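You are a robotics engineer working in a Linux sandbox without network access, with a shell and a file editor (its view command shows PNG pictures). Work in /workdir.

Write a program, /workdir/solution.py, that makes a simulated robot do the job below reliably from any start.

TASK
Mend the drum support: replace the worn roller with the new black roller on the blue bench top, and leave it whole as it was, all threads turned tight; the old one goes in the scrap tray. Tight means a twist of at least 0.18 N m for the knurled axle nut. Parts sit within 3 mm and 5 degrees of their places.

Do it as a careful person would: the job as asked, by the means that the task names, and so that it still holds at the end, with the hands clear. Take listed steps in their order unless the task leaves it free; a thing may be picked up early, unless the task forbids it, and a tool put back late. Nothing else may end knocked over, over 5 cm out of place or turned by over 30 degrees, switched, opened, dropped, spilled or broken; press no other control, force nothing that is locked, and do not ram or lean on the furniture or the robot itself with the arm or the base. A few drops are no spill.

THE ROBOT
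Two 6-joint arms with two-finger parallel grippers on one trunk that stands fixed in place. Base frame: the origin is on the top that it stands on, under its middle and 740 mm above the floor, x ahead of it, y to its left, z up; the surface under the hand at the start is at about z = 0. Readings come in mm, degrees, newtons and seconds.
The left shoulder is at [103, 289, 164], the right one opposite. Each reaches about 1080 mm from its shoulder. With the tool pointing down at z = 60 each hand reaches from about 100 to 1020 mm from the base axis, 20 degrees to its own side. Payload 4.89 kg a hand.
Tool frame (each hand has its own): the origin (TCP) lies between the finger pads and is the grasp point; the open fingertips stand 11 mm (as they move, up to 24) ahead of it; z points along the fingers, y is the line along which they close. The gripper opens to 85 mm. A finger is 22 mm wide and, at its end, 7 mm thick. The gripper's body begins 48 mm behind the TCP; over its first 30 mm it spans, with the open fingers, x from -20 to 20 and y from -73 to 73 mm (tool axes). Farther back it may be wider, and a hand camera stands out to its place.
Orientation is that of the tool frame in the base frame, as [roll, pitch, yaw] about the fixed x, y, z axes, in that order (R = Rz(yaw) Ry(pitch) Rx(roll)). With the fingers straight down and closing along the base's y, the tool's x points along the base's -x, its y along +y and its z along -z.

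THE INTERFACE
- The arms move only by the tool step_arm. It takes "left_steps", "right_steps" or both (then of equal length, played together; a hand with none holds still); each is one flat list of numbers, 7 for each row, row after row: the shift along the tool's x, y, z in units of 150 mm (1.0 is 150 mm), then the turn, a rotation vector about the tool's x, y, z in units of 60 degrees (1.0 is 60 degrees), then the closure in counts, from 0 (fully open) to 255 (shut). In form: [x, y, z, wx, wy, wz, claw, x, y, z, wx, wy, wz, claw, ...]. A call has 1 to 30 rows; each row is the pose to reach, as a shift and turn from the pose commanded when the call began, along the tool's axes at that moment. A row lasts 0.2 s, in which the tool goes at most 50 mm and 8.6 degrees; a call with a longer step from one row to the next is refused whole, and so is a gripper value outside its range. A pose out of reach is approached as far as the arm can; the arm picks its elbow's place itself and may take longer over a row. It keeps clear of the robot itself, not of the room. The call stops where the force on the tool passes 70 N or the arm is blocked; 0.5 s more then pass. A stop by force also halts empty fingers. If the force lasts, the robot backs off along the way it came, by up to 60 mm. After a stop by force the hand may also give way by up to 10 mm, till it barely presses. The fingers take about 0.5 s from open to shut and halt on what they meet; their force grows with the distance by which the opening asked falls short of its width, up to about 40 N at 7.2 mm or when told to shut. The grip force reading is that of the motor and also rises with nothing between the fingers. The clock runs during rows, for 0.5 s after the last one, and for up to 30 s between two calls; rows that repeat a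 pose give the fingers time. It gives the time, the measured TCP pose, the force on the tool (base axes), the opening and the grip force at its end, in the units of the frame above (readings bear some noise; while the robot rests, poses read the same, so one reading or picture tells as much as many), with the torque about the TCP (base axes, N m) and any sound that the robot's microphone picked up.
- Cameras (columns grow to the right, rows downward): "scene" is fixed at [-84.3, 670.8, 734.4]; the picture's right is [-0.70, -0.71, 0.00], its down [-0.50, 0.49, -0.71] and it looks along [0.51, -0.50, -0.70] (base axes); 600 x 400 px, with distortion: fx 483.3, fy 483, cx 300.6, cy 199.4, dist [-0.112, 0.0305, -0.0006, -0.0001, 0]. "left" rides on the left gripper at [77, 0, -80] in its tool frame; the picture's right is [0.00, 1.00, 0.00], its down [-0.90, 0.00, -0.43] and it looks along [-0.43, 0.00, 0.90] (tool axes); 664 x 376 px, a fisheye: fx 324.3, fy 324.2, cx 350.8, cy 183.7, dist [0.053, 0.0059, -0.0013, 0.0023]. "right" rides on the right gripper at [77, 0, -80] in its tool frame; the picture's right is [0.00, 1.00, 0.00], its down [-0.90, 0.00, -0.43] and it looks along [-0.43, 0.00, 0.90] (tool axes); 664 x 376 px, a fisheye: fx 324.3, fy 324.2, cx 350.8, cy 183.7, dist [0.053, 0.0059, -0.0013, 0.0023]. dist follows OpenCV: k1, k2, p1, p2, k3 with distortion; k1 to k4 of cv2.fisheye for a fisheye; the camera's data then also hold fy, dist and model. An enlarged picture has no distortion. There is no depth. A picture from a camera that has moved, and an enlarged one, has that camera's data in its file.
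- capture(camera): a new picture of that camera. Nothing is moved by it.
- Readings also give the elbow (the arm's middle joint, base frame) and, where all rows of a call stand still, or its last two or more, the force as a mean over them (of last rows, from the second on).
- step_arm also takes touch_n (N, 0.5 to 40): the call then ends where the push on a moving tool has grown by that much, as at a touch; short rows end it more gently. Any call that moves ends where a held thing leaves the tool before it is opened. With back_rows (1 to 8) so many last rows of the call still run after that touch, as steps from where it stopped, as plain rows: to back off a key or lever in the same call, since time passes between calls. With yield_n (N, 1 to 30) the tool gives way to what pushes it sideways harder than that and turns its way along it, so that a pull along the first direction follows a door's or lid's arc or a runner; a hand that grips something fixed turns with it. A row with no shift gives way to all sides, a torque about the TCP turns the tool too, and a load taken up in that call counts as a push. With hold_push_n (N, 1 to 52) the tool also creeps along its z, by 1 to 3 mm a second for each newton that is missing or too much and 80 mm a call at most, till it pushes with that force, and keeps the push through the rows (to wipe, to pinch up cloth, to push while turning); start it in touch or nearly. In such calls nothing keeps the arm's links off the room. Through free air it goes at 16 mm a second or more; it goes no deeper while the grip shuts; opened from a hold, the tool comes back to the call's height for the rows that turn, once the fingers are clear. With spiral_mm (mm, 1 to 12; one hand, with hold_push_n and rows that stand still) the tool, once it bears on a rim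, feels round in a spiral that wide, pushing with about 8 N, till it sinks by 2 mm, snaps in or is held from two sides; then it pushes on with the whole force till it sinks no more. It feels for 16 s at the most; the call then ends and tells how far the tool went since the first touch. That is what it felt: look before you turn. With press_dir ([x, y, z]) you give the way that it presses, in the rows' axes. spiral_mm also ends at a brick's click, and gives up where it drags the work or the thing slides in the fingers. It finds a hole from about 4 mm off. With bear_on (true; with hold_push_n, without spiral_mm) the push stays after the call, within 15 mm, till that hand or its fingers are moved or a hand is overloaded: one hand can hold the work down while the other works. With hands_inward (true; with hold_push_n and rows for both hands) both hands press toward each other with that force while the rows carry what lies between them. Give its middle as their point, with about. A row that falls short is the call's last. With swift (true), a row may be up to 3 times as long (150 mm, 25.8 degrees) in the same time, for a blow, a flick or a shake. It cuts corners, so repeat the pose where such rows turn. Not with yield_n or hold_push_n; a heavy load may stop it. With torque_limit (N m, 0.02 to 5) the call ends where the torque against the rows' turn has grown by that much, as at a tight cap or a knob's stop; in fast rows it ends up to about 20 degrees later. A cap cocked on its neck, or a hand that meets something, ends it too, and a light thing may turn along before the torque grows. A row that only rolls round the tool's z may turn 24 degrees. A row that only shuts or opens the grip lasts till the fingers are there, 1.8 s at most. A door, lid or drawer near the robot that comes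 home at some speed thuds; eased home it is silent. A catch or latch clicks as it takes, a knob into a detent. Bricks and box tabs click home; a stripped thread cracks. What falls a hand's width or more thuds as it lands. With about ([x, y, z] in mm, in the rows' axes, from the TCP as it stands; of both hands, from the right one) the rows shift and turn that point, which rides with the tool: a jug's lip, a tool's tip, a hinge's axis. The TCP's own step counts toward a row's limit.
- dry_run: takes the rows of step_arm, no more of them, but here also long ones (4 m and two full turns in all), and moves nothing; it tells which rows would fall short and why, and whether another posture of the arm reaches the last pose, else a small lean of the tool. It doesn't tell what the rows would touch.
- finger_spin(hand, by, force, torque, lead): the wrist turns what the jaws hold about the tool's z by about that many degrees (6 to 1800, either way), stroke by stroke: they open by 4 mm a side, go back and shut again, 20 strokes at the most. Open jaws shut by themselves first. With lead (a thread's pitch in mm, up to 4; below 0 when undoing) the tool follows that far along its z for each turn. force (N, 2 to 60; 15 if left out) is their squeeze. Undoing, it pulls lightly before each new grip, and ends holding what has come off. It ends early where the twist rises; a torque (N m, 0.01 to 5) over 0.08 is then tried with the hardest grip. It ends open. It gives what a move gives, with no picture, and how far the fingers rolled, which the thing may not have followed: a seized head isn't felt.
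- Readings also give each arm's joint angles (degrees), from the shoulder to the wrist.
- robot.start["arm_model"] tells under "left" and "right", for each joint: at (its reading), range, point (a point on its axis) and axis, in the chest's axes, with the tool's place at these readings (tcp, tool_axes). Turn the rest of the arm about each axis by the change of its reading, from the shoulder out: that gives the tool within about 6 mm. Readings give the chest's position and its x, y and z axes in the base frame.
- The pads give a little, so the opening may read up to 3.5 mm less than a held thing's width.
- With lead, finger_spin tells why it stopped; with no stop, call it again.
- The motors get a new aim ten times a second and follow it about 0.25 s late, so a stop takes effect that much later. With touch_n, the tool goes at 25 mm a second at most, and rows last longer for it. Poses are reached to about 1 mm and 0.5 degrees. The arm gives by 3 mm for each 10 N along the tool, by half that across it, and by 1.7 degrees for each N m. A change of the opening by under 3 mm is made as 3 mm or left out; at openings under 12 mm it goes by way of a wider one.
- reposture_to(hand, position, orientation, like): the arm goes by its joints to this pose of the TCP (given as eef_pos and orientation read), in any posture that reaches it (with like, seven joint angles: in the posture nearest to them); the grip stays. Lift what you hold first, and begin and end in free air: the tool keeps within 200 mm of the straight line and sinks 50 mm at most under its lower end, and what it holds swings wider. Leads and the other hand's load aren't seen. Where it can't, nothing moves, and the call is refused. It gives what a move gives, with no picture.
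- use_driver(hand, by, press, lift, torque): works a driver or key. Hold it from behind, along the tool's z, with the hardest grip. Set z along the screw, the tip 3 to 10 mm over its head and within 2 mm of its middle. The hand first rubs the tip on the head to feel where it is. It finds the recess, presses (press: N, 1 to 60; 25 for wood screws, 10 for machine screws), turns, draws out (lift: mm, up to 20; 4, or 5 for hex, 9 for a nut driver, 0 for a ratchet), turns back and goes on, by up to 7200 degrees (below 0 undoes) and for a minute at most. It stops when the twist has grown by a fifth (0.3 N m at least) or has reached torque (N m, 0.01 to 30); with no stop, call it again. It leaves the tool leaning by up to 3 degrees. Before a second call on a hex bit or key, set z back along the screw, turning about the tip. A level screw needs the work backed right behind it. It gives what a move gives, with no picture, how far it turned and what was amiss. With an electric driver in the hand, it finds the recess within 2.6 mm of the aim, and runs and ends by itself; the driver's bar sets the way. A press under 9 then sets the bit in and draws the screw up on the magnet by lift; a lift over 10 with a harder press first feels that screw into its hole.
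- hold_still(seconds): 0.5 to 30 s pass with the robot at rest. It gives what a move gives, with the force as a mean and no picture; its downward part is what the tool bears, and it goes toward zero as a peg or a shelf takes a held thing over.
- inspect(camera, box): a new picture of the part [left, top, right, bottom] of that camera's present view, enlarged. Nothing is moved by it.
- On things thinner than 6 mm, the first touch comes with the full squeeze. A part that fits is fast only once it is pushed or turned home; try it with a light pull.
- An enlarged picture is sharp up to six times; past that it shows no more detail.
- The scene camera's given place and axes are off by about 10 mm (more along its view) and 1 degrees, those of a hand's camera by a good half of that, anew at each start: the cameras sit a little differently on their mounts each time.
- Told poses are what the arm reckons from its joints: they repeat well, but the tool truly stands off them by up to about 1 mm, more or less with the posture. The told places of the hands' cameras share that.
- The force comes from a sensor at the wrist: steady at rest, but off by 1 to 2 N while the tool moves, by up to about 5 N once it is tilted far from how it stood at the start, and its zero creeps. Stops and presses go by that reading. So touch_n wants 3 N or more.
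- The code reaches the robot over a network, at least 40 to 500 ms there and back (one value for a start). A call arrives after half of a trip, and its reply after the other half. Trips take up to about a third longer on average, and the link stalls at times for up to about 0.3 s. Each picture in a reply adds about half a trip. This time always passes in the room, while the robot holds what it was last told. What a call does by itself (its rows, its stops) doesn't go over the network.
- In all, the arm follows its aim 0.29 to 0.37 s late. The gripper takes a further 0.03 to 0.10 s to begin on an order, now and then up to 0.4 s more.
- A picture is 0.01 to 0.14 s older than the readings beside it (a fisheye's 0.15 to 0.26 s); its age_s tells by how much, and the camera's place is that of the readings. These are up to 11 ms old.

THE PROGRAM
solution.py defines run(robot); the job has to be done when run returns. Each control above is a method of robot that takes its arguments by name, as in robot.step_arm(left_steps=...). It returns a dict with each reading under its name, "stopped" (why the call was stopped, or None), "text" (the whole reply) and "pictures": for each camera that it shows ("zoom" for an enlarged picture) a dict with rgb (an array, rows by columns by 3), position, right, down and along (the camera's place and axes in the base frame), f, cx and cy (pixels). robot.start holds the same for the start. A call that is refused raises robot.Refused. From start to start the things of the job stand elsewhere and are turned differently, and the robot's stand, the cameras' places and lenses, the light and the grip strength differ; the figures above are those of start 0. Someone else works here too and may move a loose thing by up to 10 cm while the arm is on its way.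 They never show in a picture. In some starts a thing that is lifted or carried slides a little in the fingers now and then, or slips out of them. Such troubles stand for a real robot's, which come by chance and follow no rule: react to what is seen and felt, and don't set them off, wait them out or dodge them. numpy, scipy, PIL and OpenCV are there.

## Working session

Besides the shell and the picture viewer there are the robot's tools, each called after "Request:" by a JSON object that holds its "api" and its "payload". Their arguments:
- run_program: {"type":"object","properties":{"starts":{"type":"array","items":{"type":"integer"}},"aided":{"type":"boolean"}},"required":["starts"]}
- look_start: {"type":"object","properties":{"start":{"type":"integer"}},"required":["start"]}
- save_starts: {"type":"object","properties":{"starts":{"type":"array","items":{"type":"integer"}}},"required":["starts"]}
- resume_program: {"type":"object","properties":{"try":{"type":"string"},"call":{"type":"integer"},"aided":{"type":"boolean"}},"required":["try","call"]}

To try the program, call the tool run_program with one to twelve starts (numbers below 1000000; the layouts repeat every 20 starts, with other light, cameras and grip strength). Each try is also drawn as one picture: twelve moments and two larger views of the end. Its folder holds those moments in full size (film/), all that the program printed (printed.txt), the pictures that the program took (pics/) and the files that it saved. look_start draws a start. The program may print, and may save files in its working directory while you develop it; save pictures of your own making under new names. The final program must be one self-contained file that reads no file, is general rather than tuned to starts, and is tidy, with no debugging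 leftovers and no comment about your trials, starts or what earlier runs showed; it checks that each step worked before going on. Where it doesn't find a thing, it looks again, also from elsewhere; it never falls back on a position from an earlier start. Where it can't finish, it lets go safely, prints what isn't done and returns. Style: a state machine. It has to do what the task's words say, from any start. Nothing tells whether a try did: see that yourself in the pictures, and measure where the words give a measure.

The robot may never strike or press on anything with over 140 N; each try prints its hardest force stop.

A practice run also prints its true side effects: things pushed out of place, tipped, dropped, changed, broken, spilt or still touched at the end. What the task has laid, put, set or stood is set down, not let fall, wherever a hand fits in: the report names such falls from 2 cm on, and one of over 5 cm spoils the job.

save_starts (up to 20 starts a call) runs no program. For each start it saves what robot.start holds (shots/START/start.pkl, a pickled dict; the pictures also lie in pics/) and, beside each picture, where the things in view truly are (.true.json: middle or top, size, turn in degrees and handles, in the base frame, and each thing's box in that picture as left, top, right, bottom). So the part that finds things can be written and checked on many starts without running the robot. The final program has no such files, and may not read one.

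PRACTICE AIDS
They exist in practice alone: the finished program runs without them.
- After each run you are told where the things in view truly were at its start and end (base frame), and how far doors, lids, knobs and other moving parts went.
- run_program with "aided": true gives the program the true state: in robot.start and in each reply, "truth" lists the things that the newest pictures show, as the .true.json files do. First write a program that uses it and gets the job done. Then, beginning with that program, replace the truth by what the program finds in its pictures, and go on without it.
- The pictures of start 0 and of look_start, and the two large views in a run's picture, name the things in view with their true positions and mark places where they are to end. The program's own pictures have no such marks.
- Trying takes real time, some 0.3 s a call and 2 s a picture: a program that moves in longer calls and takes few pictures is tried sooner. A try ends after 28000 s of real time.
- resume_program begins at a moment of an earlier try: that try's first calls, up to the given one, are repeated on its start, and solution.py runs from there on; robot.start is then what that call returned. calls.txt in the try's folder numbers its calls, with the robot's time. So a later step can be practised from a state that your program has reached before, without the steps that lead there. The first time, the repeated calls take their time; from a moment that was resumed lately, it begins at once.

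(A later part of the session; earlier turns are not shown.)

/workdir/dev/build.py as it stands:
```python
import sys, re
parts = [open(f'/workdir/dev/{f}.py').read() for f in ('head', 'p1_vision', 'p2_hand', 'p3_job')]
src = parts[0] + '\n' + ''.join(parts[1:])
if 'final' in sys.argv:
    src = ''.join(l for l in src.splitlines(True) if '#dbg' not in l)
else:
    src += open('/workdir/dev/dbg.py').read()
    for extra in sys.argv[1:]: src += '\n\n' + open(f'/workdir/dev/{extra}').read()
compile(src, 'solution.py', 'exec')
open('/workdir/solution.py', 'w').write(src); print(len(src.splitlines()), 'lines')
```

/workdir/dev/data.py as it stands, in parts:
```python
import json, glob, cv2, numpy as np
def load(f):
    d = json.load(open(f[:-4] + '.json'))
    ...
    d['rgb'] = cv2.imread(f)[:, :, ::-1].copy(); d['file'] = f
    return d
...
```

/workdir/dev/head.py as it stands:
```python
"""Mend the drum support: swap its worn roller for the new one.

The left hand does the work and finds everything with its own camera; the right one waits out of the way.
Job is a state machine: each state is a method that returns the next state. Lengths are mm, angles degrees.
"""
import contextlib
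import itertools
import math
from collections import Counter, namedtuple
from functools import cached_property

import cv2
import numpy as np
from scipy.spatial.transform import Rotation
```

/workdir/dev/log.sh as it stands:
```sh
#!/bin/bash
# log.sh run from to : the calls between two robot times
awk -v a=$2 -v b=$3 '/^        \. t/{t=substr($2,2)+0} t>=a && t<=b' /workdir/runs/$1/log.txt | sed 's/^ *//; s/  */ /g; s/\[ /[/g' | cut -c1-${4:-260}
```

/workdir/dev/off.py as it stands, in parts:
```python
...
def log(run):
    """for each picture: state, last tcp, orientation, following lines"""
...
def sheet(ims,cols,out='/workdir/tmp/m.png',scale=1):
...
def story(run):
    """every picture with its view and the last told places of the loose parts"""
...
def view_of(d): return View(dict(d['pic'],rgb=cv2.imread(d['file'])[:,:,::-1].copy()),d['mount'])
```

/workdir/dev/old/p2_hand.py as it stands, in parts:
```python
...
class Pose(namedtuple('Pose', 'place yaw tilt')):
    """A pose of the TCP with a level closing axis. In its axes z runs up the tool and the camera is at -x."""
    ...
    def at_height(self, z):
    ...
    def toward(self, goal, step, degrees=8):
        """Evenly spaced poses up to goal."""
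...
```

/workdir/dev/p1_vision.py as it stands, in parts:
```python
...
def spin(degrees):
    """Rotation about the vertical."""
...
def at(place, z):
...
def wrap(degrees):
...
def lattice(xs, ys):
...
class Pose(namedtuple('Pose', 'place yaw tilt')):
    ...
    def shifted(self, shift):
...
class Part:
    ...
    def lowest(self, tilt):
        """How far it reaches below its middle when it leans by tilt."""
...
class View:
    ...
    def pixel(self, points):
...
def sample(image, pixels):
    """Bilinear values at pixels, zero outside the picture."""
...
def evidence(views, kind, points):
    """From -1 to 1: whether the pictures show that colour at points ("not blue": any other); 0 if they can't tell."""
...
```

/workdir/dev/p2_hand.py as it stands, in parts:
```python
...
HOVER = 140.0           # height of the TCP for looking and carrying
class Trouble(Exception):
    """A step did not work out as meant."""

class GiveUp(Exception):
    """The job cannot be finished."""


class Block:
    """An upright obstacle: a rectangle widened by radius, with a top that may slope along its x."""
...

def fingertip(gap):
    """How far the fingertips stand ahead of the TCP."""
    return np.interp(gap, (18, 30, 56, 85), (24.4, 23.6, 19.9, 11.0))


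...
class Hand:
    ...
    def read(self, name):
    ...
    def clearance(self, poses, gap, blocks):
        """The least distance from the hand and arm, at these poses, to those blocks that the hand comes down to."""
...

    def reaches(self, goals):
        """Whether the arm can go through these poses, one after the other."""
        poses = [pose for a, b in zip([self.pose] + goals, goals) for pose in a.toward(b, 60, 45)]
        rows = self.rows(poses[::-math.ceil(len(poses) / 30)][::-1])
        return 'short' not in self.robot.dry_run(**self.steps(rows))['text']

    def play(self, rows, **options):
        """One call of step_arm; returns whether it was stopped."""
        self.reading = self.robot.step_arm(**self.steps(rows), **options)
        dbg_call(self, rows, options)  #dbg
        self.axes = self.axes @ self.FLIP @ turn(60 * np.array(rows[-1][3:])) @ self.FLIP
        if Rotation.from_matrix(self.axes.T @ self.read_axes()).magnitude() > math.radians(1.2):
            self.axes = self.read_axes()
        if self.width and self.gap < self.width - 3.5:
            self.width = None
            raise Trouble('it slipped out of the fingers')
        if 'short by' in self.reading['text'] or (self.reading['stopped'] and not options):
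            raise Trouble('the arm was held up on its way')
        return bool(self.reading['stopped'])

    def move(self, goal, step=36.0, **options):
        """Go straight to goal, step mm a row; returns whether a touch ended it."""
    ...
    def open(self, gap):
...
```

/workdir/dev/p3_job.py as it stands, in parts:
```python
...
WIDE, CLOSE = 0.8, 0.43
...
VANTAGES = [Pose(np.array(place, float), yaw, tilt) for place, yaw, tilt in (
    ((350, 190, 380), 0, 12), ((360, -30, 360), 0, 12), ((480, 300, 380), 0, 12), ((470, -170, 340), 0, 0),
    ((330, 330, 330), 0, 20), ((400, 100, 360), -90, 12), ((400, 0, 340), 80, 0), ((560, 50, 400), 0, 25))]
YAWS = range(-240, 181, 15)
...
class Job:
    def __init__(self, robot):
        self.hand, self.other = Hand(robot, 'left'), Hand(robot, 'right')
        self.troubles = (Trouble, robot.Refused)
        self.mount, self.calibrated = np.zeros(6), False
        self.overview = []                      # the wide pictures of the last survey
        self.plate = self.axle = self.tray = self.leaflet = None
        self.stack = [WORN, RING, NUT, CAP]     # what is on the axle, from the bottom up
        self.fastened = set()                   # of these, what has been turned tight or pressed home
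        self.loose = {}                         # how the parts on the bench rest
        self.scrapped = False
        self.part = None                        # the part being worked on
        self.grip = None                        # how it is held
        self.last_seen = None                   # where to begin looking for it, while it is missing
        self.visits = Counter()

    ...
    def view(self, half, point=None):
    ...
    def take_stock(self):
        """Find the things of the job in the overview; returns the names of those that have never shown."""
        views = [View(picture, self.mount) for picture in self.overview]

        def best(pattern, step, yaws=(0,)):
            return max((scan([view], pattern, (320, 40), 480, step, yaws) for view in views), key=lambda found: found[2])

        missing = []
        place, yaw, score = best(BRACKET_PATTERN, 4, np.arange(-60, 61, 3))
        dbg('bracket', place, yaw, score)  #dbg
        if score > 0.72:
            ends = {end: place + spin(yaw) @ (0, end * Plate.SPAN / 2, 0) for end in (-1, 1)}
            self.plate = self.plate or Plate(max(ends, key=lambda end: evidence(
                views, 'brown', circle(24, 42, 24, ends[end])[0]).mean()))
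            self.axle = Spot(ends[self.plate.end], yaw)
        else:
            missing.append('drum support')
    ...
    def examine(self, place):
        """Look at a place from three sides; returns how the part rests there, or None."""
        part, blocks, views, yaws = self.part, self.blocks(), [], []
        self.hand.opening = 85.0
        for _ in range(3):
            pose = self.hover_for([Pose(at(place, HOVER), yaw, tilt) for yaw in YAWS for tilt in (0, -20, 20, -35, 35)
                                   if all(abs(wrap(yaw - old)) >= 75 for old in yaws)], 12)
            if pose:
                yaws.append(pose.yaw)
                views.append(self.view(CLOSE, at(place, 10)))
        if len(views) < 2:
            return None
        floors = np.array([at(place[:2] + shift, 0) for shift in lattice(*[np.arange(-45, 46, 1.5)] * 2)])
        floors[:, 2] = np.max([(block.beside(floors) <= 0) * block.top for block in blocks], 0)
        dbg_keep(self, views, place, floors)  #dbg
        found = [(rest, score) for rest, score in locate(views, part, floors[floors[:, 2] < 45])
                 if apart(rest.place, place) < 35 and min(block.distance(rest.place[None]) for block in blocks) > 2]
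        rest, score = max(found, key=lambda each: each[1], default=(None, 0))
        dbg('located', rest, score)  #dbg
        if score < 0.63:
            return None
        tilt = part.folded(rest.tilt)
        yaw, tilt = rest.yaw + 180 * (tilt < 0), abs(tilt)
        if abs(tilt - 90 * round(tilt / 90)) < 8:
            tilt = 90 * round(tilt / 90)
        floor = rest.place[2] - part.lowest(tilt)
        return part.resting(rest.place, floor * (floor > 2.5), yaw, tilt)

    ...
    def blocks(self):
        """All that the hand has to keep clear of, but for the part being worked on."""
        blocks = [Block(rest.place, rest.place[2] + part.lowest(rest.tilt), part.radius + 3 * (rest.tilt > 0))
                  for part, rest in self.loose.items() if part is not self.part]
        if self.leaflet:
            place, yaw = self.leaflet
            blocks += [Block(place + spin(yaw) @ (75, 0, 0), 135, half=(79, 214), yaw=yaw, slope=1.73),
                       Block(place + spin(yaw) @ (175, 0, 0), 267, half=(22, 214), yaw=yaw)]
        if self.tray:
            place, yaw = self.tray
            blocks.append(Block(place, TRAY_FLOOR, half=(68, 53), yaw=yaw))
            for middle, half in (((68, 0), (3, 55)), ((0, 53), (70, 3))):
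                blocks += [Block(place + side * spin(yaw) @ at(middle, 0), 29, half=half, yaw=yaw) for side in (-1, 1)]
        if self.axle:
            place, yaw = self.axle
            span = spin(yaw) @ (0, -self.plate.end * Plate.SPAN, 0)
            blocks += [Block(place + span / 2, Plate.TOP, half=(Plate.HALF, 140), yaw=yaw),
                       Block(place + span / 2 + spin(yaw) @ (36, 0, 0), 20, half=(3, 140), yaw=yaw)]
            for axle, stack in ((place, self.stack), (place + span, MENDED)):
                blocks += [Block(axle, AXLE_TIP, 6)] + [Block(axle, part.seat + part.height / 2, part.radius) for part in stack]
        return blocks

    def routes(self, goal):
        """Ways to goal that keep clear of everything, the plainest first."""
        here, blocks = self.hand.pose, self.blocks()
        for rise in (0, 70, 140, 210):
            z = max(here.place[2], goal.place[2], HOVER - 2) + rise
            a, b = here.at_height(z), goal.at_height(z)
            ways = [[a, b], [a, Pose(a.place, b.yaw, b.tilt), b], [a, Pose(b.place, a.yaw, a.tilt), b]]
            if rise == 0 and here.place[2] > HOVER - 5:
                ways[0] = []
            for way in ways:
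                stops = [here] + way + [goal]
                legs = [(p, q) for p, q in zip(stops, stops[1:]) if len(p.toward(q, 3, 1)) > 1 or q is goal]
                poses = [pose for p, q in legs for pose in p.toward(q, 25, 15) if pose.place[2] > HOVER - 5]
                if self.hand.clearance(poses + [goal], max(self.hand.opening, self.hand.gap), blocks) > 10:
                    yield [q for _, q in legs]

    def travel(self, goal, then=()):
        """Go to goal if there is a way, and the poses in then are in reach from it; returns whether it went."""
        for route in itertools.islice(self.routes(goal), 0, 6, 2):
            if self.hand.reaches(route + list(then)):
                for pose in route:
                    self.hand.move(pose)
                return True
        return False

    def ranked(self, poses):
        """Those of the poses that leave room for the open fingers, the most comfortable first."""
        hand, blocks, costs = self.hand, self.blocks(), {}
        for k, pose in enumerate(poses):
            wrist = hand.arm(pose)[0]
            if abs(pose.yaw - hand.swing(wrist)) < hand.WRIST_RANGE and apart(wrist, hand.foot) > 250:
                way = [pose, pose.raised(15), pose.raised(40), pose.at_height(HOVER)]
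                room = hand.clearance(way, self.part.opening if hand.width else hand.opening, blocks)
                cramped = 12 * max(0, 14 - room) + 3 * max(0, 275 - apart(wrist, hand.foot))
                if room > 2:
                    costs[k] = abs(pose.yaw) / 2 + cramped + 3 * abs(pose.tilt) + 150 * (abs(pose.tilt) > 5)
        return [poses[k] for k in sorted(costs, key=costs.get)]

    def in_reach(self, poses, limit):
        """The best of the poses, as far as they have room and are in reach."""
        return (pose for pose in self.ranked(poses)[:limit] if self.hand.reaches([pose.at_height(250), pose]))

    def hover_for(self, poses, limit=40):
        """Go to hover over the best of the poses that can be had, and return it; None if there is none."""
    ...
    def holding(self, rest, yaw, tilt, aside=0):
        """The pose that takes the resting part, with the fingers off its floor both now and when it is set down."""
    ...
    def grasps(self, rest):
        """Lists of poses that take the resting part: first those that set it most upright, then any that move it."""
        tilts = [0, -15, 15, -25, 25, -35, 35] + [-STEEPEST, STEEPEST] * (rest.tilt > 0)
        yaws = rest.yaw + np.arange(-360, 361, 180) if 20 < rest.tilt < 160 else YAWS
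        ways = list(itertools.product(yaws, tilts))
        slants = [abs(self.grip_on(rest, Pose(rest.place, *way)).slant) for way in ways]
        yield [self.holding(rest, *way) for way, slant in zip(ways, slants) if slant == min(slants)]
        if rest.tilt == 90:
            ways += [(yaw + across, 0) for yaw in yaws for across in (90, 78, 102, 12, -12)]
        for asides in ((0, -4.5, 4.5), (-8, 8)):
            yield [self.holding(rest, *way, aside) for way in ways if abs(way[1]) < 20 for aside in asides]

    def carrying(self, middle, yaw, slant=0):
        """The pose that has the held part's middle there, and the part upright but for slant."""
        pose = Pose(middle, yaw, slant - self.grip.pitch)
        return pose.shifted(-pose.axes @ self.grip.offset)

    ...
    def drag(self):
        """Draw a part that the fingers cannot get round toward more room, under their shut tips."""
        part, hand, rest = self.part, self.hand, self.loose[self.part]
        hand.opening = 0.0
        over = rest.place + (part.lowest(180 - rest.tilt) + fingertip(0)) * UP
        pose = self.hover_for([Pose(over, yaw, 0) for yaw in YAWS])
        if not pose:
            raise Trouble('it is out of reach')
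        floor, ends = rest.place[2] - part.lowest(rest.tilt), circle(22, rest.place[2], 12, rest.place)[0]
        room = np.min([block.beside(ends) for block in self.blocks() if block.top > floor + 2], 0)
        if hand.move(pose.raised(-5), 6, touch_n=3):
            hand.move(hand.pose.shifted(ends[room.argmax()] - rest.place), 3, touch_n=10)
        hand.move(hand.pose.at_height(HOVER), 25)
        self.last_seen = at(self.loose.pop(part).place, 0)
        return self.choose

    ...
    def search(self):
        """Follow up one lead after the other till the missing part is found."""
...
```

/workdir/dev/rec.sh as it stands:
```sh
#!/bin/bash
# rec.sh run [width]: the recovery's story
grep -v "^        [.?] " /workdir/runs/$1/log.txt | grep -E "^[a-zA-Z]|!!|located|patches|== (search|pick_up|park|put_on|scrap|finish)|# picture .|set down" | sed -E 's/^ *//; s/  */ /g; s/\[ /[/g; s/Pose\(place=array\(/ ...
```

```bash
cd /workdir/dev; echo 61; ./rec.sh 021_start61 140 | sed -n '/drill drop 29/,$p' | head -30; grep -E "stopped in row.*(blocked|force on the tool p|70 N|passed)" ../runs/021_start61/log.txt | sed 's/  */ /g' | cut -c1-230 | head -16; echo 68; ./rec.sh 021_start68 140 | sed -n '/drill drop/,$p' | head -24;  grep -E "stopped in row" ../runs/021_start68/log.txt | grep -v TOUCH | sed 's/  */ /g' | cut -c1-230 | head -3
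```

```text
61
 . t411.1 n15 p[516.5 41.5 391.8] o[ 180. -20.6 -166. ] F[ 0.4 -0.7 -0.7] T[ 0.08 0.09 -0.06] g85.1 j34 stopped in row 14 (left hand): the arm was blocked; the commanded pose is now the measured one the left wrist leant on somethi
 . t507.0 n15 p[529.3 41.7 390.9] o[-179.7 -20.3 -166.3] F[-0.3 0.2 0.2] T[-0.04 -0.03 0. ] g85.1 j33 stopped in row 14 (left hand): the arm was blocked; the commanded pose is now the measured one the left wrist leant on something
 . t599.7 n15 p[528.2 41.4 389.6] o[ 179.7 -20.7 -165.1] F[-3.6 0.5 0.6] T[-0.04 -0.33 0.02] g85.1 j34 stopped in row 14 (left hand): the arm was blocked; the commanded pose is now the measured one the left wrist leant on somethin
 . t691.7 n15 p[527.8 41.2 390.7] o[-179.7 -20.8 -166.2] F[ 0.1 -0.2 -0.1] T[ 0.03 0.06 -0.03] g85.1 j33 stopped in row 14 (left hand): the arm was blocked; the commanded pose is now the measured one the left wrist leant on someth
 . t784.6 n15 p[528. 41.2 393. ] o[ 179.7 -20.6 -166.1] F[-0.5 0.2 -0.4] T[-0.06 -0.03 0. ] g85.1 j34 stopped in row 14 (left hand): the arm was blocked; the commanded pose is now the measured one the left wrist leant on something
 . t880.9 n15 p[516.7 41.1 390.1] o[-179.4 -20.7 -166.2] F[-0.5 0. 0.3] T[-0.02 -0.04 -0.01] g85.1 j34 stopped in row 14 (left hand): the arm was blocked; the commanded pose is now the measured one the left wrist leant on somethin
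 . t973.7 n15 p[529.6 42.3 390.9] o[ 179.9 -20.3 -165.8] F[-0.2 0.2 0.2] T[-0.06 -0.02 0. ] g85.1 j34 stopped in row 14 (left hand): the force on the tool passed its limit at 70 N (the readings are from after the stop); the comman
 . t1071.5 n15 p[528.6 41.5 390.7] o[-179.4 -20.7 -165.8] F[-0.6 -0.4 0. ] T[ 0.04 -0.05 -0.04] g85.1 j34 stopped in row 14 (left hand): the arm was blocked; the commanded pose is now the measured one the left wrist leant on somet
 . t1164.8 n15 p[529.3 41.1 391.7] o[-179.7 -20.5 -166.7] F[-0.1 -0.1 -0.1] T[ 0.02 0.01 -0.02] g85.1 j33 stopped in row 14 (left hand): the arm was blocked; the commanded pose is now the measured one the left wrist leant on somet
 . t1263.9 n15 p[511.3 41.7 394.8] o[ 179.9 -21.6 -167.7] F[-0.2 -0.5 0.1] T[ 0.08 -0.02 -0.07] g85.1 j32 stopped in row 14 (left hand): the arm was blocked; the commanded pose is now the measured one the left wrist leant on somet
 . t1358.1 n15 p[515.9 41.7 392.1] o[-179.9 -20.7 -165.7] F[ 0. 0.2 -0.1] T[-0.02 0.01 -0.02] g85.1 j34 stopped in row 14 (left hand): the arm was blocked; the commanded pose is now the measured one the left wrist leant on somethi
 . t1452.8 n15 p[529.7 42.4 390.2] o[ 179.9 -20.3 -165.7] F[-0.4 0.4 -0.3] T[-0.05 -0.04 0.01] g85.1 j34 stopped in row 14 (left hand): the force on the tool passed its limit at 70 N (the readings are from after the stop); the com
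 . t1551.5 n15 p[524.6 42.2 394.4] o[-179.6 -21.4 -167.4] F[-0.9 0.1 -3.5] T[-0.03 0.08 0. ] g85.1 j32 stopped in row 14 (left hand): the arm was blocked (hand on something outside); the commanded pose is now the measured one the 
 . t1645.5 n15 p[528.6 41.4 390. ] o[ 179.6 -20.5 -165.3] F[-0.3 0.2 -0.3] T[-0.02 0.01 0. ] g85.1 j34 stopped in row 13 (left hand): the force on the tool passed its limit at 70 N (the readings are from after the stop); the comma
68
!! drill drop 17.9 [343.8 51.5 145. ] -0.3 0
fluff cap: (drill) it was let fall.
# fluff cap [196, 50, 9] y-89 t90
fluff cap: it does not show on the axle.
== search fluff cap 68.4
located [329.2, 57.8, 51.2]), yaw=-5.3, tilt=88.6) 0.4
patches 195,50 195,50 195,50 195,50 195,50 195,50 195,50 195,50
located [196. , 49.9, 8.5 ]), yaw=0.7, tilt=89.2) 0.9
== pick_up fluff cap 105.9
== park fluff cap 123.7
set down [0. -0.1 0.7]
== search fluff cap 140.7
# fluff cap [252, 51, 9] y-86 t0
patches 251,50 251,50 251,50 252,50 251,50 251,50 251,50 251,50
located [251.5, 50.5, 7.9]), yaw=73.9, tilt=0) 0.7
== park knurled nut 252.7
set down [-0 -0.3 -0.5 ]
# knurled axle nut [313, 170, 8] y-74 t0
!! drill drop 32 [362 64.4 145. ] -0.3 55
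keeper ring: (drill) it was let fall.
# black roller [363, 244, 13] y-99 t0; keeper ring [710, 545, 16] y-135 t90
keeper ring: it does not show on the axle.
== search keeper ring 311.4
located None 0
 . t343.5 n11 p[700.3 560.8 140.4] o[-179.8 3.3 134.4] F[-5.3 -0.1 0. ] T[-0.01 -0.29 0.15] g84.9 j-71 stopped in row 9 (left hand): the force on the tool passed its limit at 79 N (the readings are from after the stop); the comman
 . t380.6 n18 p[705.4 528.8 147.3] o[180. -0.7 179.9] F[0.2 0.1 0.4] T[0.01 0. 0. ] g85.1 j-21 stopped in row 18 (left hand): the force on the tool passed its limit at 70 N (the readings are from after the stop); the commanded pos
 . t417.3 n18 p[703.4 532.6 138.5] o[-179.7 -1.3 179.8] F[-1.3 -0.2 -0.3] T[ 0.02 -0.18 -0.01] g85.1 j-22 stopped in row 18 (left hand): the force on the tool passed its limit at 70 N (the readings are from after the stop); the co
```

```bash
cd /workdir/dev; echo 62; ./rec.sh 021_start62 140 | head -30;  echo 78; ./rec.sh 021_start78 140 | head -60
```

```text
62
# black roller [370, 249, 13] y89 t0; worn roller [352, 50, 29] y-90 t0; 
!! drill drop 18 [369.4 32.6 145. ] -0 25
fluff cap: (drill) it was let fall.
# fluff cap [359, -74, 17] y-104 t90
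fluff cap: it does not show on the axle.
== search fluff cap 72.9
located [328.8, 54.8, 49.4]), yaw=-2.3, tilt=85.1) 0.3
patches 358,-77 358,-77 358,-78 358,-78 358,-78 358,-78 358,-78 358,-78
located [359. , -74.2, 16.4]), yaw=-14.4, tilt=90.2) 0.8
== pick_up fluff cap 111.6
fluff cap: it is out of reach.
== search fluff cap 124.1
patches 358,-75 358,-75 358,-75 358,-75 358,-75 358,-75 358,-75 358,-75
located [358.8, -74, 16.8]), yaw=-14.4, tilt=90.2) 0.8
== pick_up fluff cap 142
fluff cap: it is out of reach.
== search fluff cap 153.6
patches 358,-75 358,-75 358,-75 358,-75 358,-75 358,-75 358,-75 358,-75
located [358.8, -74.1, 16.7]), yaw=-14.4, tilt=90.2) 0.8
== pick_up fluff cap 171.4
fluff cap: it is out of reach.
== search fluff cap 184.3
patches 358,-75 358,-76 358,-76 358,-76 358,-76 358,-76 358,-76 358,-76
located [359. , -74, 15.9]), yaw=-14.4, tilt=90.2) 0.8
== pick_up fluff cap 202.1
fluff cap: it is out of reach.
== search fluff cap 213.6
patches 358,-75 358,-75 358,-75 358,-75 358,-75 358,-75 358,-76 358,-76
located [358.8, -73.9, 16.5]), yaw=-14.4, tilt=90.2) 0.8
== pick_up fluff cap 231.5
78
# black roller [246, 104, 13] y105 t0; worn roller [352, 100, 29] y-90 t0; 
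!! drill drop 18 [347.3 100.2 145. ] -0.8 0
fluff cap: (drill) it was let fall.
# fluff cap [283, 102, 9] y-89 t180
fluff cap: it does not show on the axle.
== search fluff cap 62.2
located [328.9, 94.2, 50.2]), yaw=5.9, tilt=90.2) 0.4
patches 282,103 282,103 282,103 282,103 281,103 281,102 281,102 281,102
located [283.2, 101.9, 7.6]), yaw=-26.4, tilt=179.3) 0.9
== pick_up fluff cap 94.7
== park fluff cap 111.5
!! drill drop 18 [286.4 151 145. ] 45 55
fluff cap: (drill) it was let fall.
# fluff cap [277, 151, 9] y-48 t90
== search fluff cap 128.4
patches 276,150 276,150 276,150 276,150 276,150 276,150 276,150 276,150
located [277, 150.8, 8.1]), yaw=-137.8, tilt=92.1) 0.9
== pick_up fluff cap 143.3
!! drill drop 18 [308.1 152.5 145. ] 30.1 25
fluff cap: (drill) it was let fall.
# fluff cap [275, 584, 9] y75 t90
== search fluff cap 169.9
patches 283,572 281,578 280,582 280,582 280,583 280,583 279,583 279,583
located [275.9, 584.3, 7.6 ]), yaw=-15.4, tilt=90.5) 0.9
== pick_up fluff cap 186.5
== park fluff cap 203.6
!! drill drop 18 [293.6 565.5 145. ] -65.6 55
fluff cap: (drill) it was let fall.
# fluff cap [249, 674, 9] y40 t0
== search fluff cap 221.7
patches 87,459 86,459
patches
located [289.1 , 571.5 , 8.7]), yaw=0, tilt=0) 0
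located [381.7, 96.6, 19]), yaw=12.3, tilt=96.1) 0.3
patches
patches 328,148
located [325.1 , 147.8, 12.2]), yaw=-0.6, tilt=86.8) 0.4
patches
located [380.3, 149.5, 19.1]), yaw=-0.8, tilt=60.6) 0.5
located [375.5, 69, 17.2]), yaw=117.1, tilt=91.6) 0.3
located [326.4, 3.2, 15.2 ]), yaw=-0.6, tilt=94) 0.6
== pick_up fluff cap 352.8
fluff cap: the fingers did not find it.
== search fluff cap 377.5
patches
located [325.1, -0.1, 14.2]), yaw=-0.7, tilt=86.6) 0.5
located [329. , 93.2, 51.7]), yaw=8.2, tilt=90.3) 0.3
patches
located [380.1, 149.8, 19.6]), yaw=-1.1, tilt=60.1) 0.5
located [326.2, 64, 15.9]), yaw=179.3, tilt=86.6) 0.3
located [326.1, 0.3, 13.8 ]), yaw=-0.6, tilt=94) 0.5
located [326.4, -91.3, 14.1]), yaw=-0.5, tilt=92.9) 0.3
Gave up: could not find the fluff cap. Not done: the new roller is not fitted, the keeper ring is not fitted, the knurled nut is not fitted,
```

```bash
cd /workdir/dev; ./rec.sh 021_start61 140 | sed -n '/knurled nut: (drill/,$p' | head -14; ./log.sh 021_start61 330 412 200 | grep -E "^\?|hover|patches|located" | cut -c1-120 | uniq -c | head -20; cat > t_wall.py <<'EOF'
from off import *
import sys
ims=[]
for run in sys.argv[1:]:
    ds=[d for d in story(run) if d['state'].startswith('survey')][:2]
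    V=[view_of(d) for d in ds]
    xs,ys=np.arange(-200,1000,10),np.arange(-900,1000,10); g=lattice(xs,ys); P=np.c_[g,0*g[:,0]]
    e=evidence(V,'blue',P).reshape(len(xs),len(ys))
    col=np.max([sample(v.rgb,v.pixel(P)) for v in V],0).reshape(len(xs),len(ys),3)[:,:,::-1]
    im=np.hstack([col,np.dstack([128+127*e]*3)]).astype('u1'); ims.append(im)
    b=cv2.erode((e>0.5).astype('u1'),np.ones((3,3)))>0
    print(run,'far',xs[b.any(1)].max(),'right',ys[b.any(0)].min(),'left',ys[b.any(0)].max(),ds[-1]['truth'][:0])
sheet(ims,2,scale=2)
EOF
python t_wall.py 021_start61 021_start68 020_start47 020_start83 020_start91 020_start89 020_start95 021_start78
```

```text
knurled nut: (drill) it was let fall.
# knurled axle nut [34, 65, 15] y62 t90
== search knurled nut 322.8
patches 36,62 36,62 36,62 36,62 36,62 36,62 356,-228 356,-228
located [362.4, -196.3, 18.9]), yaw=-136.2, tilt=74.2) 0.3
patches 345,-232 346,-232 345,-232 345,-232 345,-232 346,-232 345,-232 346,-232
located None 0
located [270, 162.8, 56.8]), yaw=-166.9, tilt=91.6) 0.3
patches 39,61 39,62 39,61 39,61 39,61 39,61 39,60 38,62
patches
patches 344,-213 344,-213 344,-213 344,-213 344,-213 344,-213 344,-213 373,-223
patches
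patches 38,63 38,62 38,63 38,61 38,63 38,63 38,63 38,63
patches 40,63 40,64 40,63 39,65 39,65 39,65 39,65 39,63
      1 hover for [356.04 -228.25 140. ] 0 0
      1 hover for [356.04 -228.25 140. ] -75 0
      1 hover for [356.04 -228.25 140. ] 75 0
      1 located Pose(place=array([362.44, -196.33, 18.94]), yaw=-136.22913786142485, tilt=74.24610765308024) 0.39
      1 patches 345,-232 346,-232 345,-232 345,-232 345,-232 346,-232 345,-232 346,-232
      1 hover for [145.2 80. 140. ] 0 0
      1 hover for [145.2 80. 140. ] -75 0
      1 hover for [145.2 80. 140. ] 75 0
      1 located None 0
      1 hover for [252. 150. 140.] 0 0
      1 hover for [252. 150. 140.] -75 0
      1 hover for [252. 150. 140.] 75 0
      1 located Pose(place=array([270.04, 162.83, 56.83]), yaw=-166.9422948419525, tilt=91.61903743719931) 0.32
      1 patches 39,61 39,62 39,61 39,61 39,61 39,61 39,60 38,62
      1 patches
      1 patches 344,-213 344,-213 344,-213 344,-213 344,-213 344,-213 344,-213 373,-223
      1 patches
      1 patches 38,63 38,62 38,63 38,61 38,63 38,63 38,63 38,63
      1 patches 40,63 40,64 40,63 39,65 39,65 39,65 39,65 39,63
021_start61 far 640 right -540 left 680 
021_start68 far 730 right -610 left 590 
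020_start47 far 630 right -600 left 590 
020_start83 far 690 right -580 left 580 
020_start91 far 680 right -540 left 680 
020_start89 far 640 right -590 left 630 
020_start95 far 690 right -540 left 680 
021_start78 far 720 right -600 left 630 
```

View /workdir/tmp/m.png

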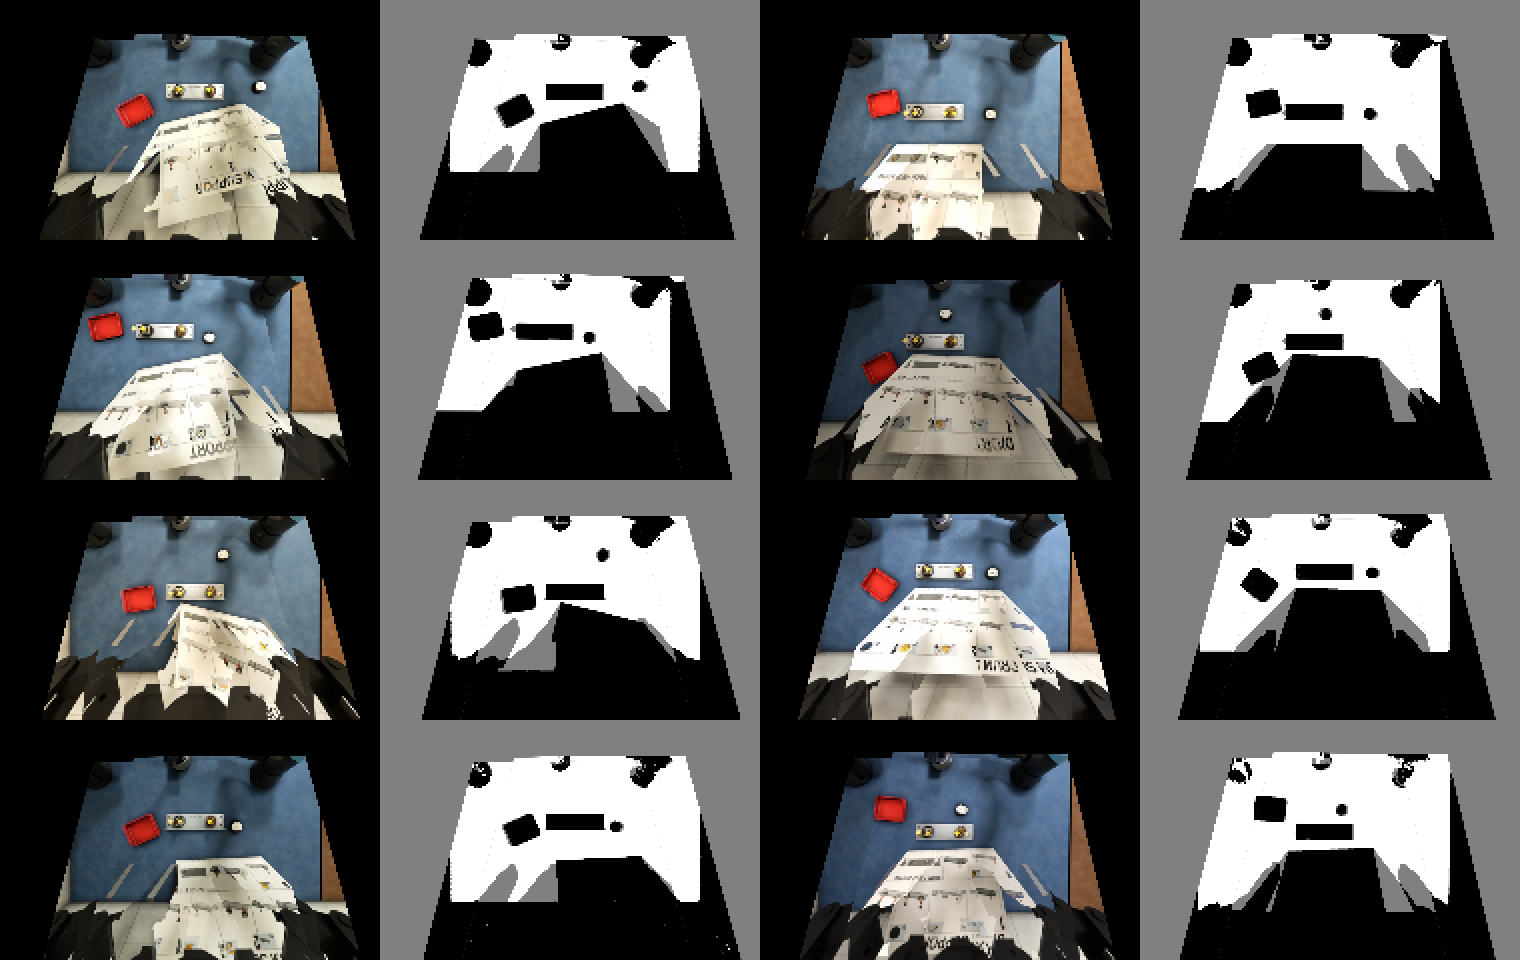

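```bash
cd /workdir/dev; awk '/== search knurled nut 322/{f=1} f{print; if(++n>40)exit}' ../runs/021_start61/log.txt | sed 's/  */ /g' | cut -c1-170 | uniq -c | head -40
```

```text
      1  == search knurled nut 322.8
      1  . t325.6 n7 p[206.1 80.3 329.6] o[-179.9 -12. 180. ] F[ 0.7 -1.5 -0.1] T[ 0.2 0.1 -0.08] g43.7 j39 
      1  # picture 
      1  patches 36,62 36,62 36,62 36,62 36,62 36,62 356,-228 356,-228
      1  . t328.9 n9 p[ 35.6 62.2 140.4] o[-179.8 0. -180. ] F[1. 0. 0.4] T[ 0. 0.15 -0.02] g85.1 j72 
      1  hover for [ 36.14 61.89 140. ] 0 0
      1  # picture 
      1  ? would fall short: row 1, 2, 3, 4 (row 1: the arm would meet the robot's body; short by 14.0 mm and 9.0 degrees; another posture of the arm r
      1  ? would fall short: row 1, 2, 3, 4 (row 1: the arm would meet the robot's body; short by 27.0 mm and 18.0 degrees; another posture of the arm 
      1  ? would fall short: row 1, 2, 3, 4, 5 (row 1: the arm would meet the robot's body; short by 6.0 mm and 5.0 degrees; another posture of the arm
      1  ? would fall short: row 1, 2, 3, 4, 5 (row 1: the arm would meet the robot's body; short by 13.0 mm and 11.0 degrees; another posture of the a
      1  ? would fall short: row 1, 2, 3, 4, 5 (row 1: the arm would meet the robot's body; short by 11.0 mm and 11.0 degrees; another posture of the a
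      1  ? would fall short: row 1, 2, 3, 4, 5 (row 1: the arm would meet the robot's body; short by 15.0 mm and 17.0 degrees; another posture of the a
      1  ? would fall short: row 1, 2, 3, 4, 5 (row 1: the arm would meet the robot's body; short by 18.0 mm and 23.0 degrees; another posture of the a
      1  ? would fall short: row 1, 2, 3, 4, 5, 6 (row 1: the arm would meet the robot's body; short by 11.0 mm and 16.0 degrees; another posture of th
      1  ? would fall short: row 1, 2, 3, 4, 5, 6 (row 1: the arm would meet the robot's body; short by 13.0 mm and 19.0 degrees; another posture of th
      1  ? would fall short: row 1, 2, 3, 4, 5, 6 (row 1: the arm would meet the robot's body; short by 14.0 mm and 23.0 degrees; another posture of th
      1  ? would fall short: row 1, 2, 3, 4, 5, 6, 7 (row 1: the arm would meet the robot's body; short by 10.0 mm and 18.0 degrees; another posture of
      1  ? would fall short: row 1, 2, 3, 4, 5, 6, 7 (row 1: the arm would meet the robot's body; short by 11.0 mm and 21.0 degrees; no clear posture r
      1  ? would fall short: row 1, 2, 3, 4 (row 1: the arm would meet the robot's body; short by 14.0 mm and 9.0 degrees; another posture of the arm r
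      1  ? would fall short: row 1, 2, 3, 4 (row 1: the arm would meet the robot's body; short by 27.0 mm and 18.0 degrees; another posture of the arm 
      1  ? would fall short: row 1, 2, 3, 4, 5 (row 1: the arm would meet the robot's body; short by 6.0 mm and 5.0 degrees; another posture of the arm
      1  ? would fall short: row 1, 2, 3, 4, 5 (row 1: the arm would meet the robot's body; short by 13.0 mm and 11.0 degrees; another posture of the a
      1  ? would fall short: row 1, 2, 3, 4, 5 (row 1: the arm would meet the robot's body; short by 11.0 mm and 11.0 degrees; another posture of the a
      1  ? would fall short: row 1, 2, 3, 4, 5 (row 1: the arm would meet the robot's body; short by 15.0 mm and 17.0 degrees; another posture of the a
      1  ? would fall short: row 1, 2, 3, 4, 5 (row 1: the arm would meet the robot's body; short by 18.0 mm and 23.0 degrees; another posture of the a
      1  ? would fall short: row 1, 2, 3, 4, 5, 6 (row 1: the arm would meet the robot's body; short by 11.0 mm and 16.0 degrees; another posture of th
      1  ? would fall short: row 1, 2, 3, 4, 5, 6 (row 1: the arm would meet the robot's body; short by 13.0 mm and 19.0 degrees; another posture of th
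      1  ? would fall short: row 1, 2, 3, 4, 5, 6 (row 1: the arm would meet the robot's body; short by 14.0 mm and 23.0 degrees; another posture of th
      1  ? would fall short: row 1, 2, 3, 4, 5, 6, 7 (row 1: the arm would meet the robot's body; short by 10.0 mm and 18.0 degrees; another posture of
      1  ? would fall short: row 1, 2, 3, 4, 5, 6, 7 (row 1: the arm would meet the robot's body; short by 11.0 mm and 21.0 degrees; no clear posture r
      1  . t335.7 n14 p[ 356.3 -228.8 139.7] o[-179.8 -0.1 -180. ] F[-0.1 0.4 0.2] T[-0.07 0.01 -0.03] g85.1 j55 
      1  hover for [ 356.04 -228.25 140. ] 0 0
      1  # picture 
      1  . t339.0 n11 p[ 356. -228.3 140.2] o[180. 0.1 104.9] F[0.4 0.6 0.3] T[-0.09 0.05 -0.01] g85.1 j-20 
      1  hover for [ 356.04 -228.25 140. ] -75 0
      1  # picture 
      1  . t344.2 n20 p[ 355.9 -227.9 140.7] o[ 179.9 0. -105.2] F[ 0.8 -0.1 0.2] T[ 0.01 0.14 -0.05] g85.1 j129 
      1  hover for [ 356.04 -228.25 140. ] 75 0
      1  # picture 
```

```bash
cd /workdir/dev; python - <<'EOF'
s=open('p3_job.py').read()
def rep(a,b,n=1):
    global s
    assert s.count(a)==n,(s.count(a),a)
    s=s.replace(a,b)
rep('''        self.plate = self.axle = self.tray = self.leaflet = None
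''','''        self.plate = self.axle = self.tray = self.leaflet = None
        self.walls = []
        self.barred = []                        # poses on the way to which the arm was held up
''')
rep('''        missing = []
        place, yaw, score = best(BRACKET''','''        missing, self.walls = [], walls(views)
        place, yaw, score = best(BRACKET''')
rep('''        blocks = [Block(rest.place, rest.place[2] + part.lowest(rest.tilt), part.radius + 3 * (rest.tilt > 0))
                  for part, rest in self.loose.items() if part is not self.part]
''','''        blocks = [Block(rest.place, rest.place[2] + part.lowest(180 - rest.tilt), part.radius + 3 * (rest.tilt > 0))
                  for part, rest in self.loose.items() if part is not self.part] + self.walls
''')
old=s[s.index("        part, blocks, views, yaws = self.part"):s.index("        floors = np.array([at(place[:2]")]
rep(old,'''        part, blocks, views, poses = self.part, self.blocks(), [], []
        self.hand.opening = 85.0
        for _ in range(3):
            pose = self.hover_for([Pose(at(place, HOVER), yaw, tilt) for yaw in YAWS for tilt in (0, -20, 20, -35, 35)
                                   if all(abs(wrap(yaw - old.yaw)) >= 75 for old in poses)], 12)
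            if not pose:
                break
            poses.append(pose)
            views.append(self.view(CLOSE, at(place, 10)))
        for shift in ((0, -70, 0), (0, 70, 0), (-70, 0, 0), (60, 0, 0)):
            if 0 < len(views) < 3 and self.travel(poses[-1].shifted(spin(poses[-1].yaw) @ shift)):
                views.append(self.view(CLOSE, at(place, 10)))
        if len(views) < 2:
            return None
''')
old=s[s.index("            ways = [[a, b], [a, Pose"):s.index("            if rise == 0 and here")]
rep(old,'''            ways = [[a, b]] + [[a, Pose(via, a.yaw, a.tilt), Pose(via, b.yaw, b.tilt), b]
                               for via in (b.place, a.place, at(VANTAGES[0].place, z))]
''')
old=s[s.index("        for route in itertools.islice(self.routes"):s.index("    def ranked(self")]
rep(old,'''        if any(len(goal.toward(old, 50, 25)) == 1 for old in self.barred):
            return False
        for route in itertools.islice(self.routes(goal), 8):
            if self.hand.reaches(route + list(then)):
                try:
                    for pose in route:
                        self.hand.move(pose)
                except HeldUp:
                    self.barred.append(goal)
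                    raise
                return True
        return False

''')
rep("self.hand.reaches([pose.at_height(250), pose]))","self.hand.reaches([pose.at_height(250), pose], 400))")
old=s[s.index("        if rest.tilt == 90:\n"):s.index("    def carrying(self")]
rep(old,'''        if rest.tilt == 90:
            ways += itertools.product(np.add.outer(yaws, (90, 78, 102, 12, -12)).ravel(), (0, -35, 35))
        for asides in ((0, -4.5, 4.5), (-8, 8)):
            yield [self.holding(rest, *way, aside) for way in ways for aside in asides]

''')
rep('''        pose = self.hover_for([Pose(over, yaw, 0) for yaw in YAWS])
''','''        pose = self.hover_for([Pose(over + spin(yaw) @ (aside, 0, 0), yaw, 0) for yaw in YAWS for aside in (0, -8, 8)])
''')
open('p3_job.py','w').write(s)

s=open('p2_hand.py').read()
rep('''class GiveUp(Exception):''','''class HeldUp(Trouble):
    """A free move was stopped."""


class GiveUp(Exception):''')
rep("raise Trouble('the arm was held up on its way')","raise HeldUp('the arm was held up on its way')")
rep('''    def reaches(self, goals):
        """Whether the arm can go through these poses, one after the other."""
        poses = [pose for a, b in zip([self.pose] + goals, goals) for pose in a.toward(b, 60, 45)]''','''    def reaches(self, goals, step=50):
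        """Whether the arm can go through these poses, one after the other; it is tried every step mm."""
        poses = [pose for a, b in zip([self.pose] + goals, goals) for pose in a.toward(b, step, min(step / 2, 90))]''')
rep('''def fingertip(gap):''','''def walls(views):
    """Blocks that rise where the blue bench top ends, ahead and to the right."""
    xs, ys = np.arange(0, 1000, 10), np.arange(-1000, 1000, 10)
    ground = np.dstack([*np.meshgrid(xs, ys, indexing='ij'), np.zeros((len(xs), len(ys)))])
    blue = np.any([evidence([view], 'blue', ground) > 0.5 for view in views], 0)
    blue = cv2.morphologyEx(np.uint8(blue), cv2.MORPH_OPEN, np.ones((3, 3)))
    far, right = xs[blue.any(1)].max(initial=500), ys[blue.any(0)].min(initial=-450)
    return [Block(place, 2000, half=(1000, 1000)) for place in ((far + 1000, 0), (0, right - 1000))]


def fingertip(gap):''')
open('p2_hand.py','w').write(s)
EOF
cat > t_wall2.py <<'EOF'
from off import *
import sys
for run in sorted(glob.glob('/workdir/runs/02[01]*')+glob.glob('/workdir/runs/019*')):
    run=run.split('/')[-1]
    ds=[d for d in story(run) if d['state'].startswith('survey')][:2]
    W=walls([view_of(d) for d in ds]); a=re.search(r'plate \[(.*?)\]',open(f'/workdir/runs/{run}/log.txt').read())[1].split()
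    print(run[-2:],int(W[0].place[0]-1000-float(a[0])),int(W[1].place[1]+1000-float(a[1])),end='; ')
EOF
python t_wall2.py; sed -n '/def routes/,/def travel/p' p3_job.py
```

```text
60 397 -700; 61 397 -709; 62 387 -689; 63 398 -689; 65 397 -700; 66 388 -690; 41 397 -700; 44 397 -699; 47 398 -610; 83 397 -639; 84 397 -699; 86 388 -700; 88 397 -660; 89 398 -699; 90 398 -689; 91 388 -699; 95 398 -701; 97 398 -679; 60 397 -699; 61 397 -700; 62 388 -689; 68 398 -669; 70 398 -669; 74 398 -699; 78 398 -709; 79 397 -699;     def routes(self, goal):
        """Ways to goal that keep clear of everything, the plainest first."""
        here, blocks = self.hand.pose, self.blocks()
        for rise in (0, 70, 140, 210):
            z = max(here.place[2], goal.place[2], HOVER - 2) + rise
            a, b = here.at_height(z), goal.at_height(z)
            ways = [[a, b]] + [[a, Pose(via, a.yaw, a.tilt), Pose(via, b.yaw, b.tilt), b]
                               for via in (b.place, a.place, at(VANTAGES[0].place, z))]
            if rise == 0 and here.place[2] > HOVER - 5:
                ways[0] = []
            for way in ways:
                stops = [here] + way + [goal]
                legs = [(p, q) for p, q in zip(stops, stops[1:]) if len(p.toward(q, 3, 1)) > 1 or q is goal]
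                poses = [pose for p, q in legs for pose in p.toward(q, 25, 15) if pose.place[2] > HOVER - 5]
                if self.hand.clearance(poses + [goal], max(self.hand.opening, self.hand.gap), blocks) > 10:
                    yield [q for _, q in legs]

    def travel(self, goal, then=()):
```

```bash
cd /workdir/dev; python - <<'EOF'
s=open('p3_job.py').read()
def rep(a,b,n=1):
    global s
    assert s.count(a)==n,(s.count(a),a)
    s=s.replace(a,b)
rep('''        here, blocks = self.hand.pose, self.blocks()
        for rise''','''        hand, here, blocks = self.hand, self.hand.pose, self.blocks()
        gap = max(hand.opening, hand.gap)
        margin = min(10, hand.clearance([here.at_height(max(here.place[2], HOVER))], gap, blocks) - 1)
        for rise''')
rep("if self.hand.clearance(poses + [goal], max(self.hand.opening, self.hand.gap), blocks) > 10:","if hand.clearance(poses + [goal], gap, blocks) > margin:")
open('p3_job.py','w').write(s)
EOF
sed -i 's/|set down"/|set down|== drag"/' rec.sh; python build.py drill.py
```

```text
1420 lines
```

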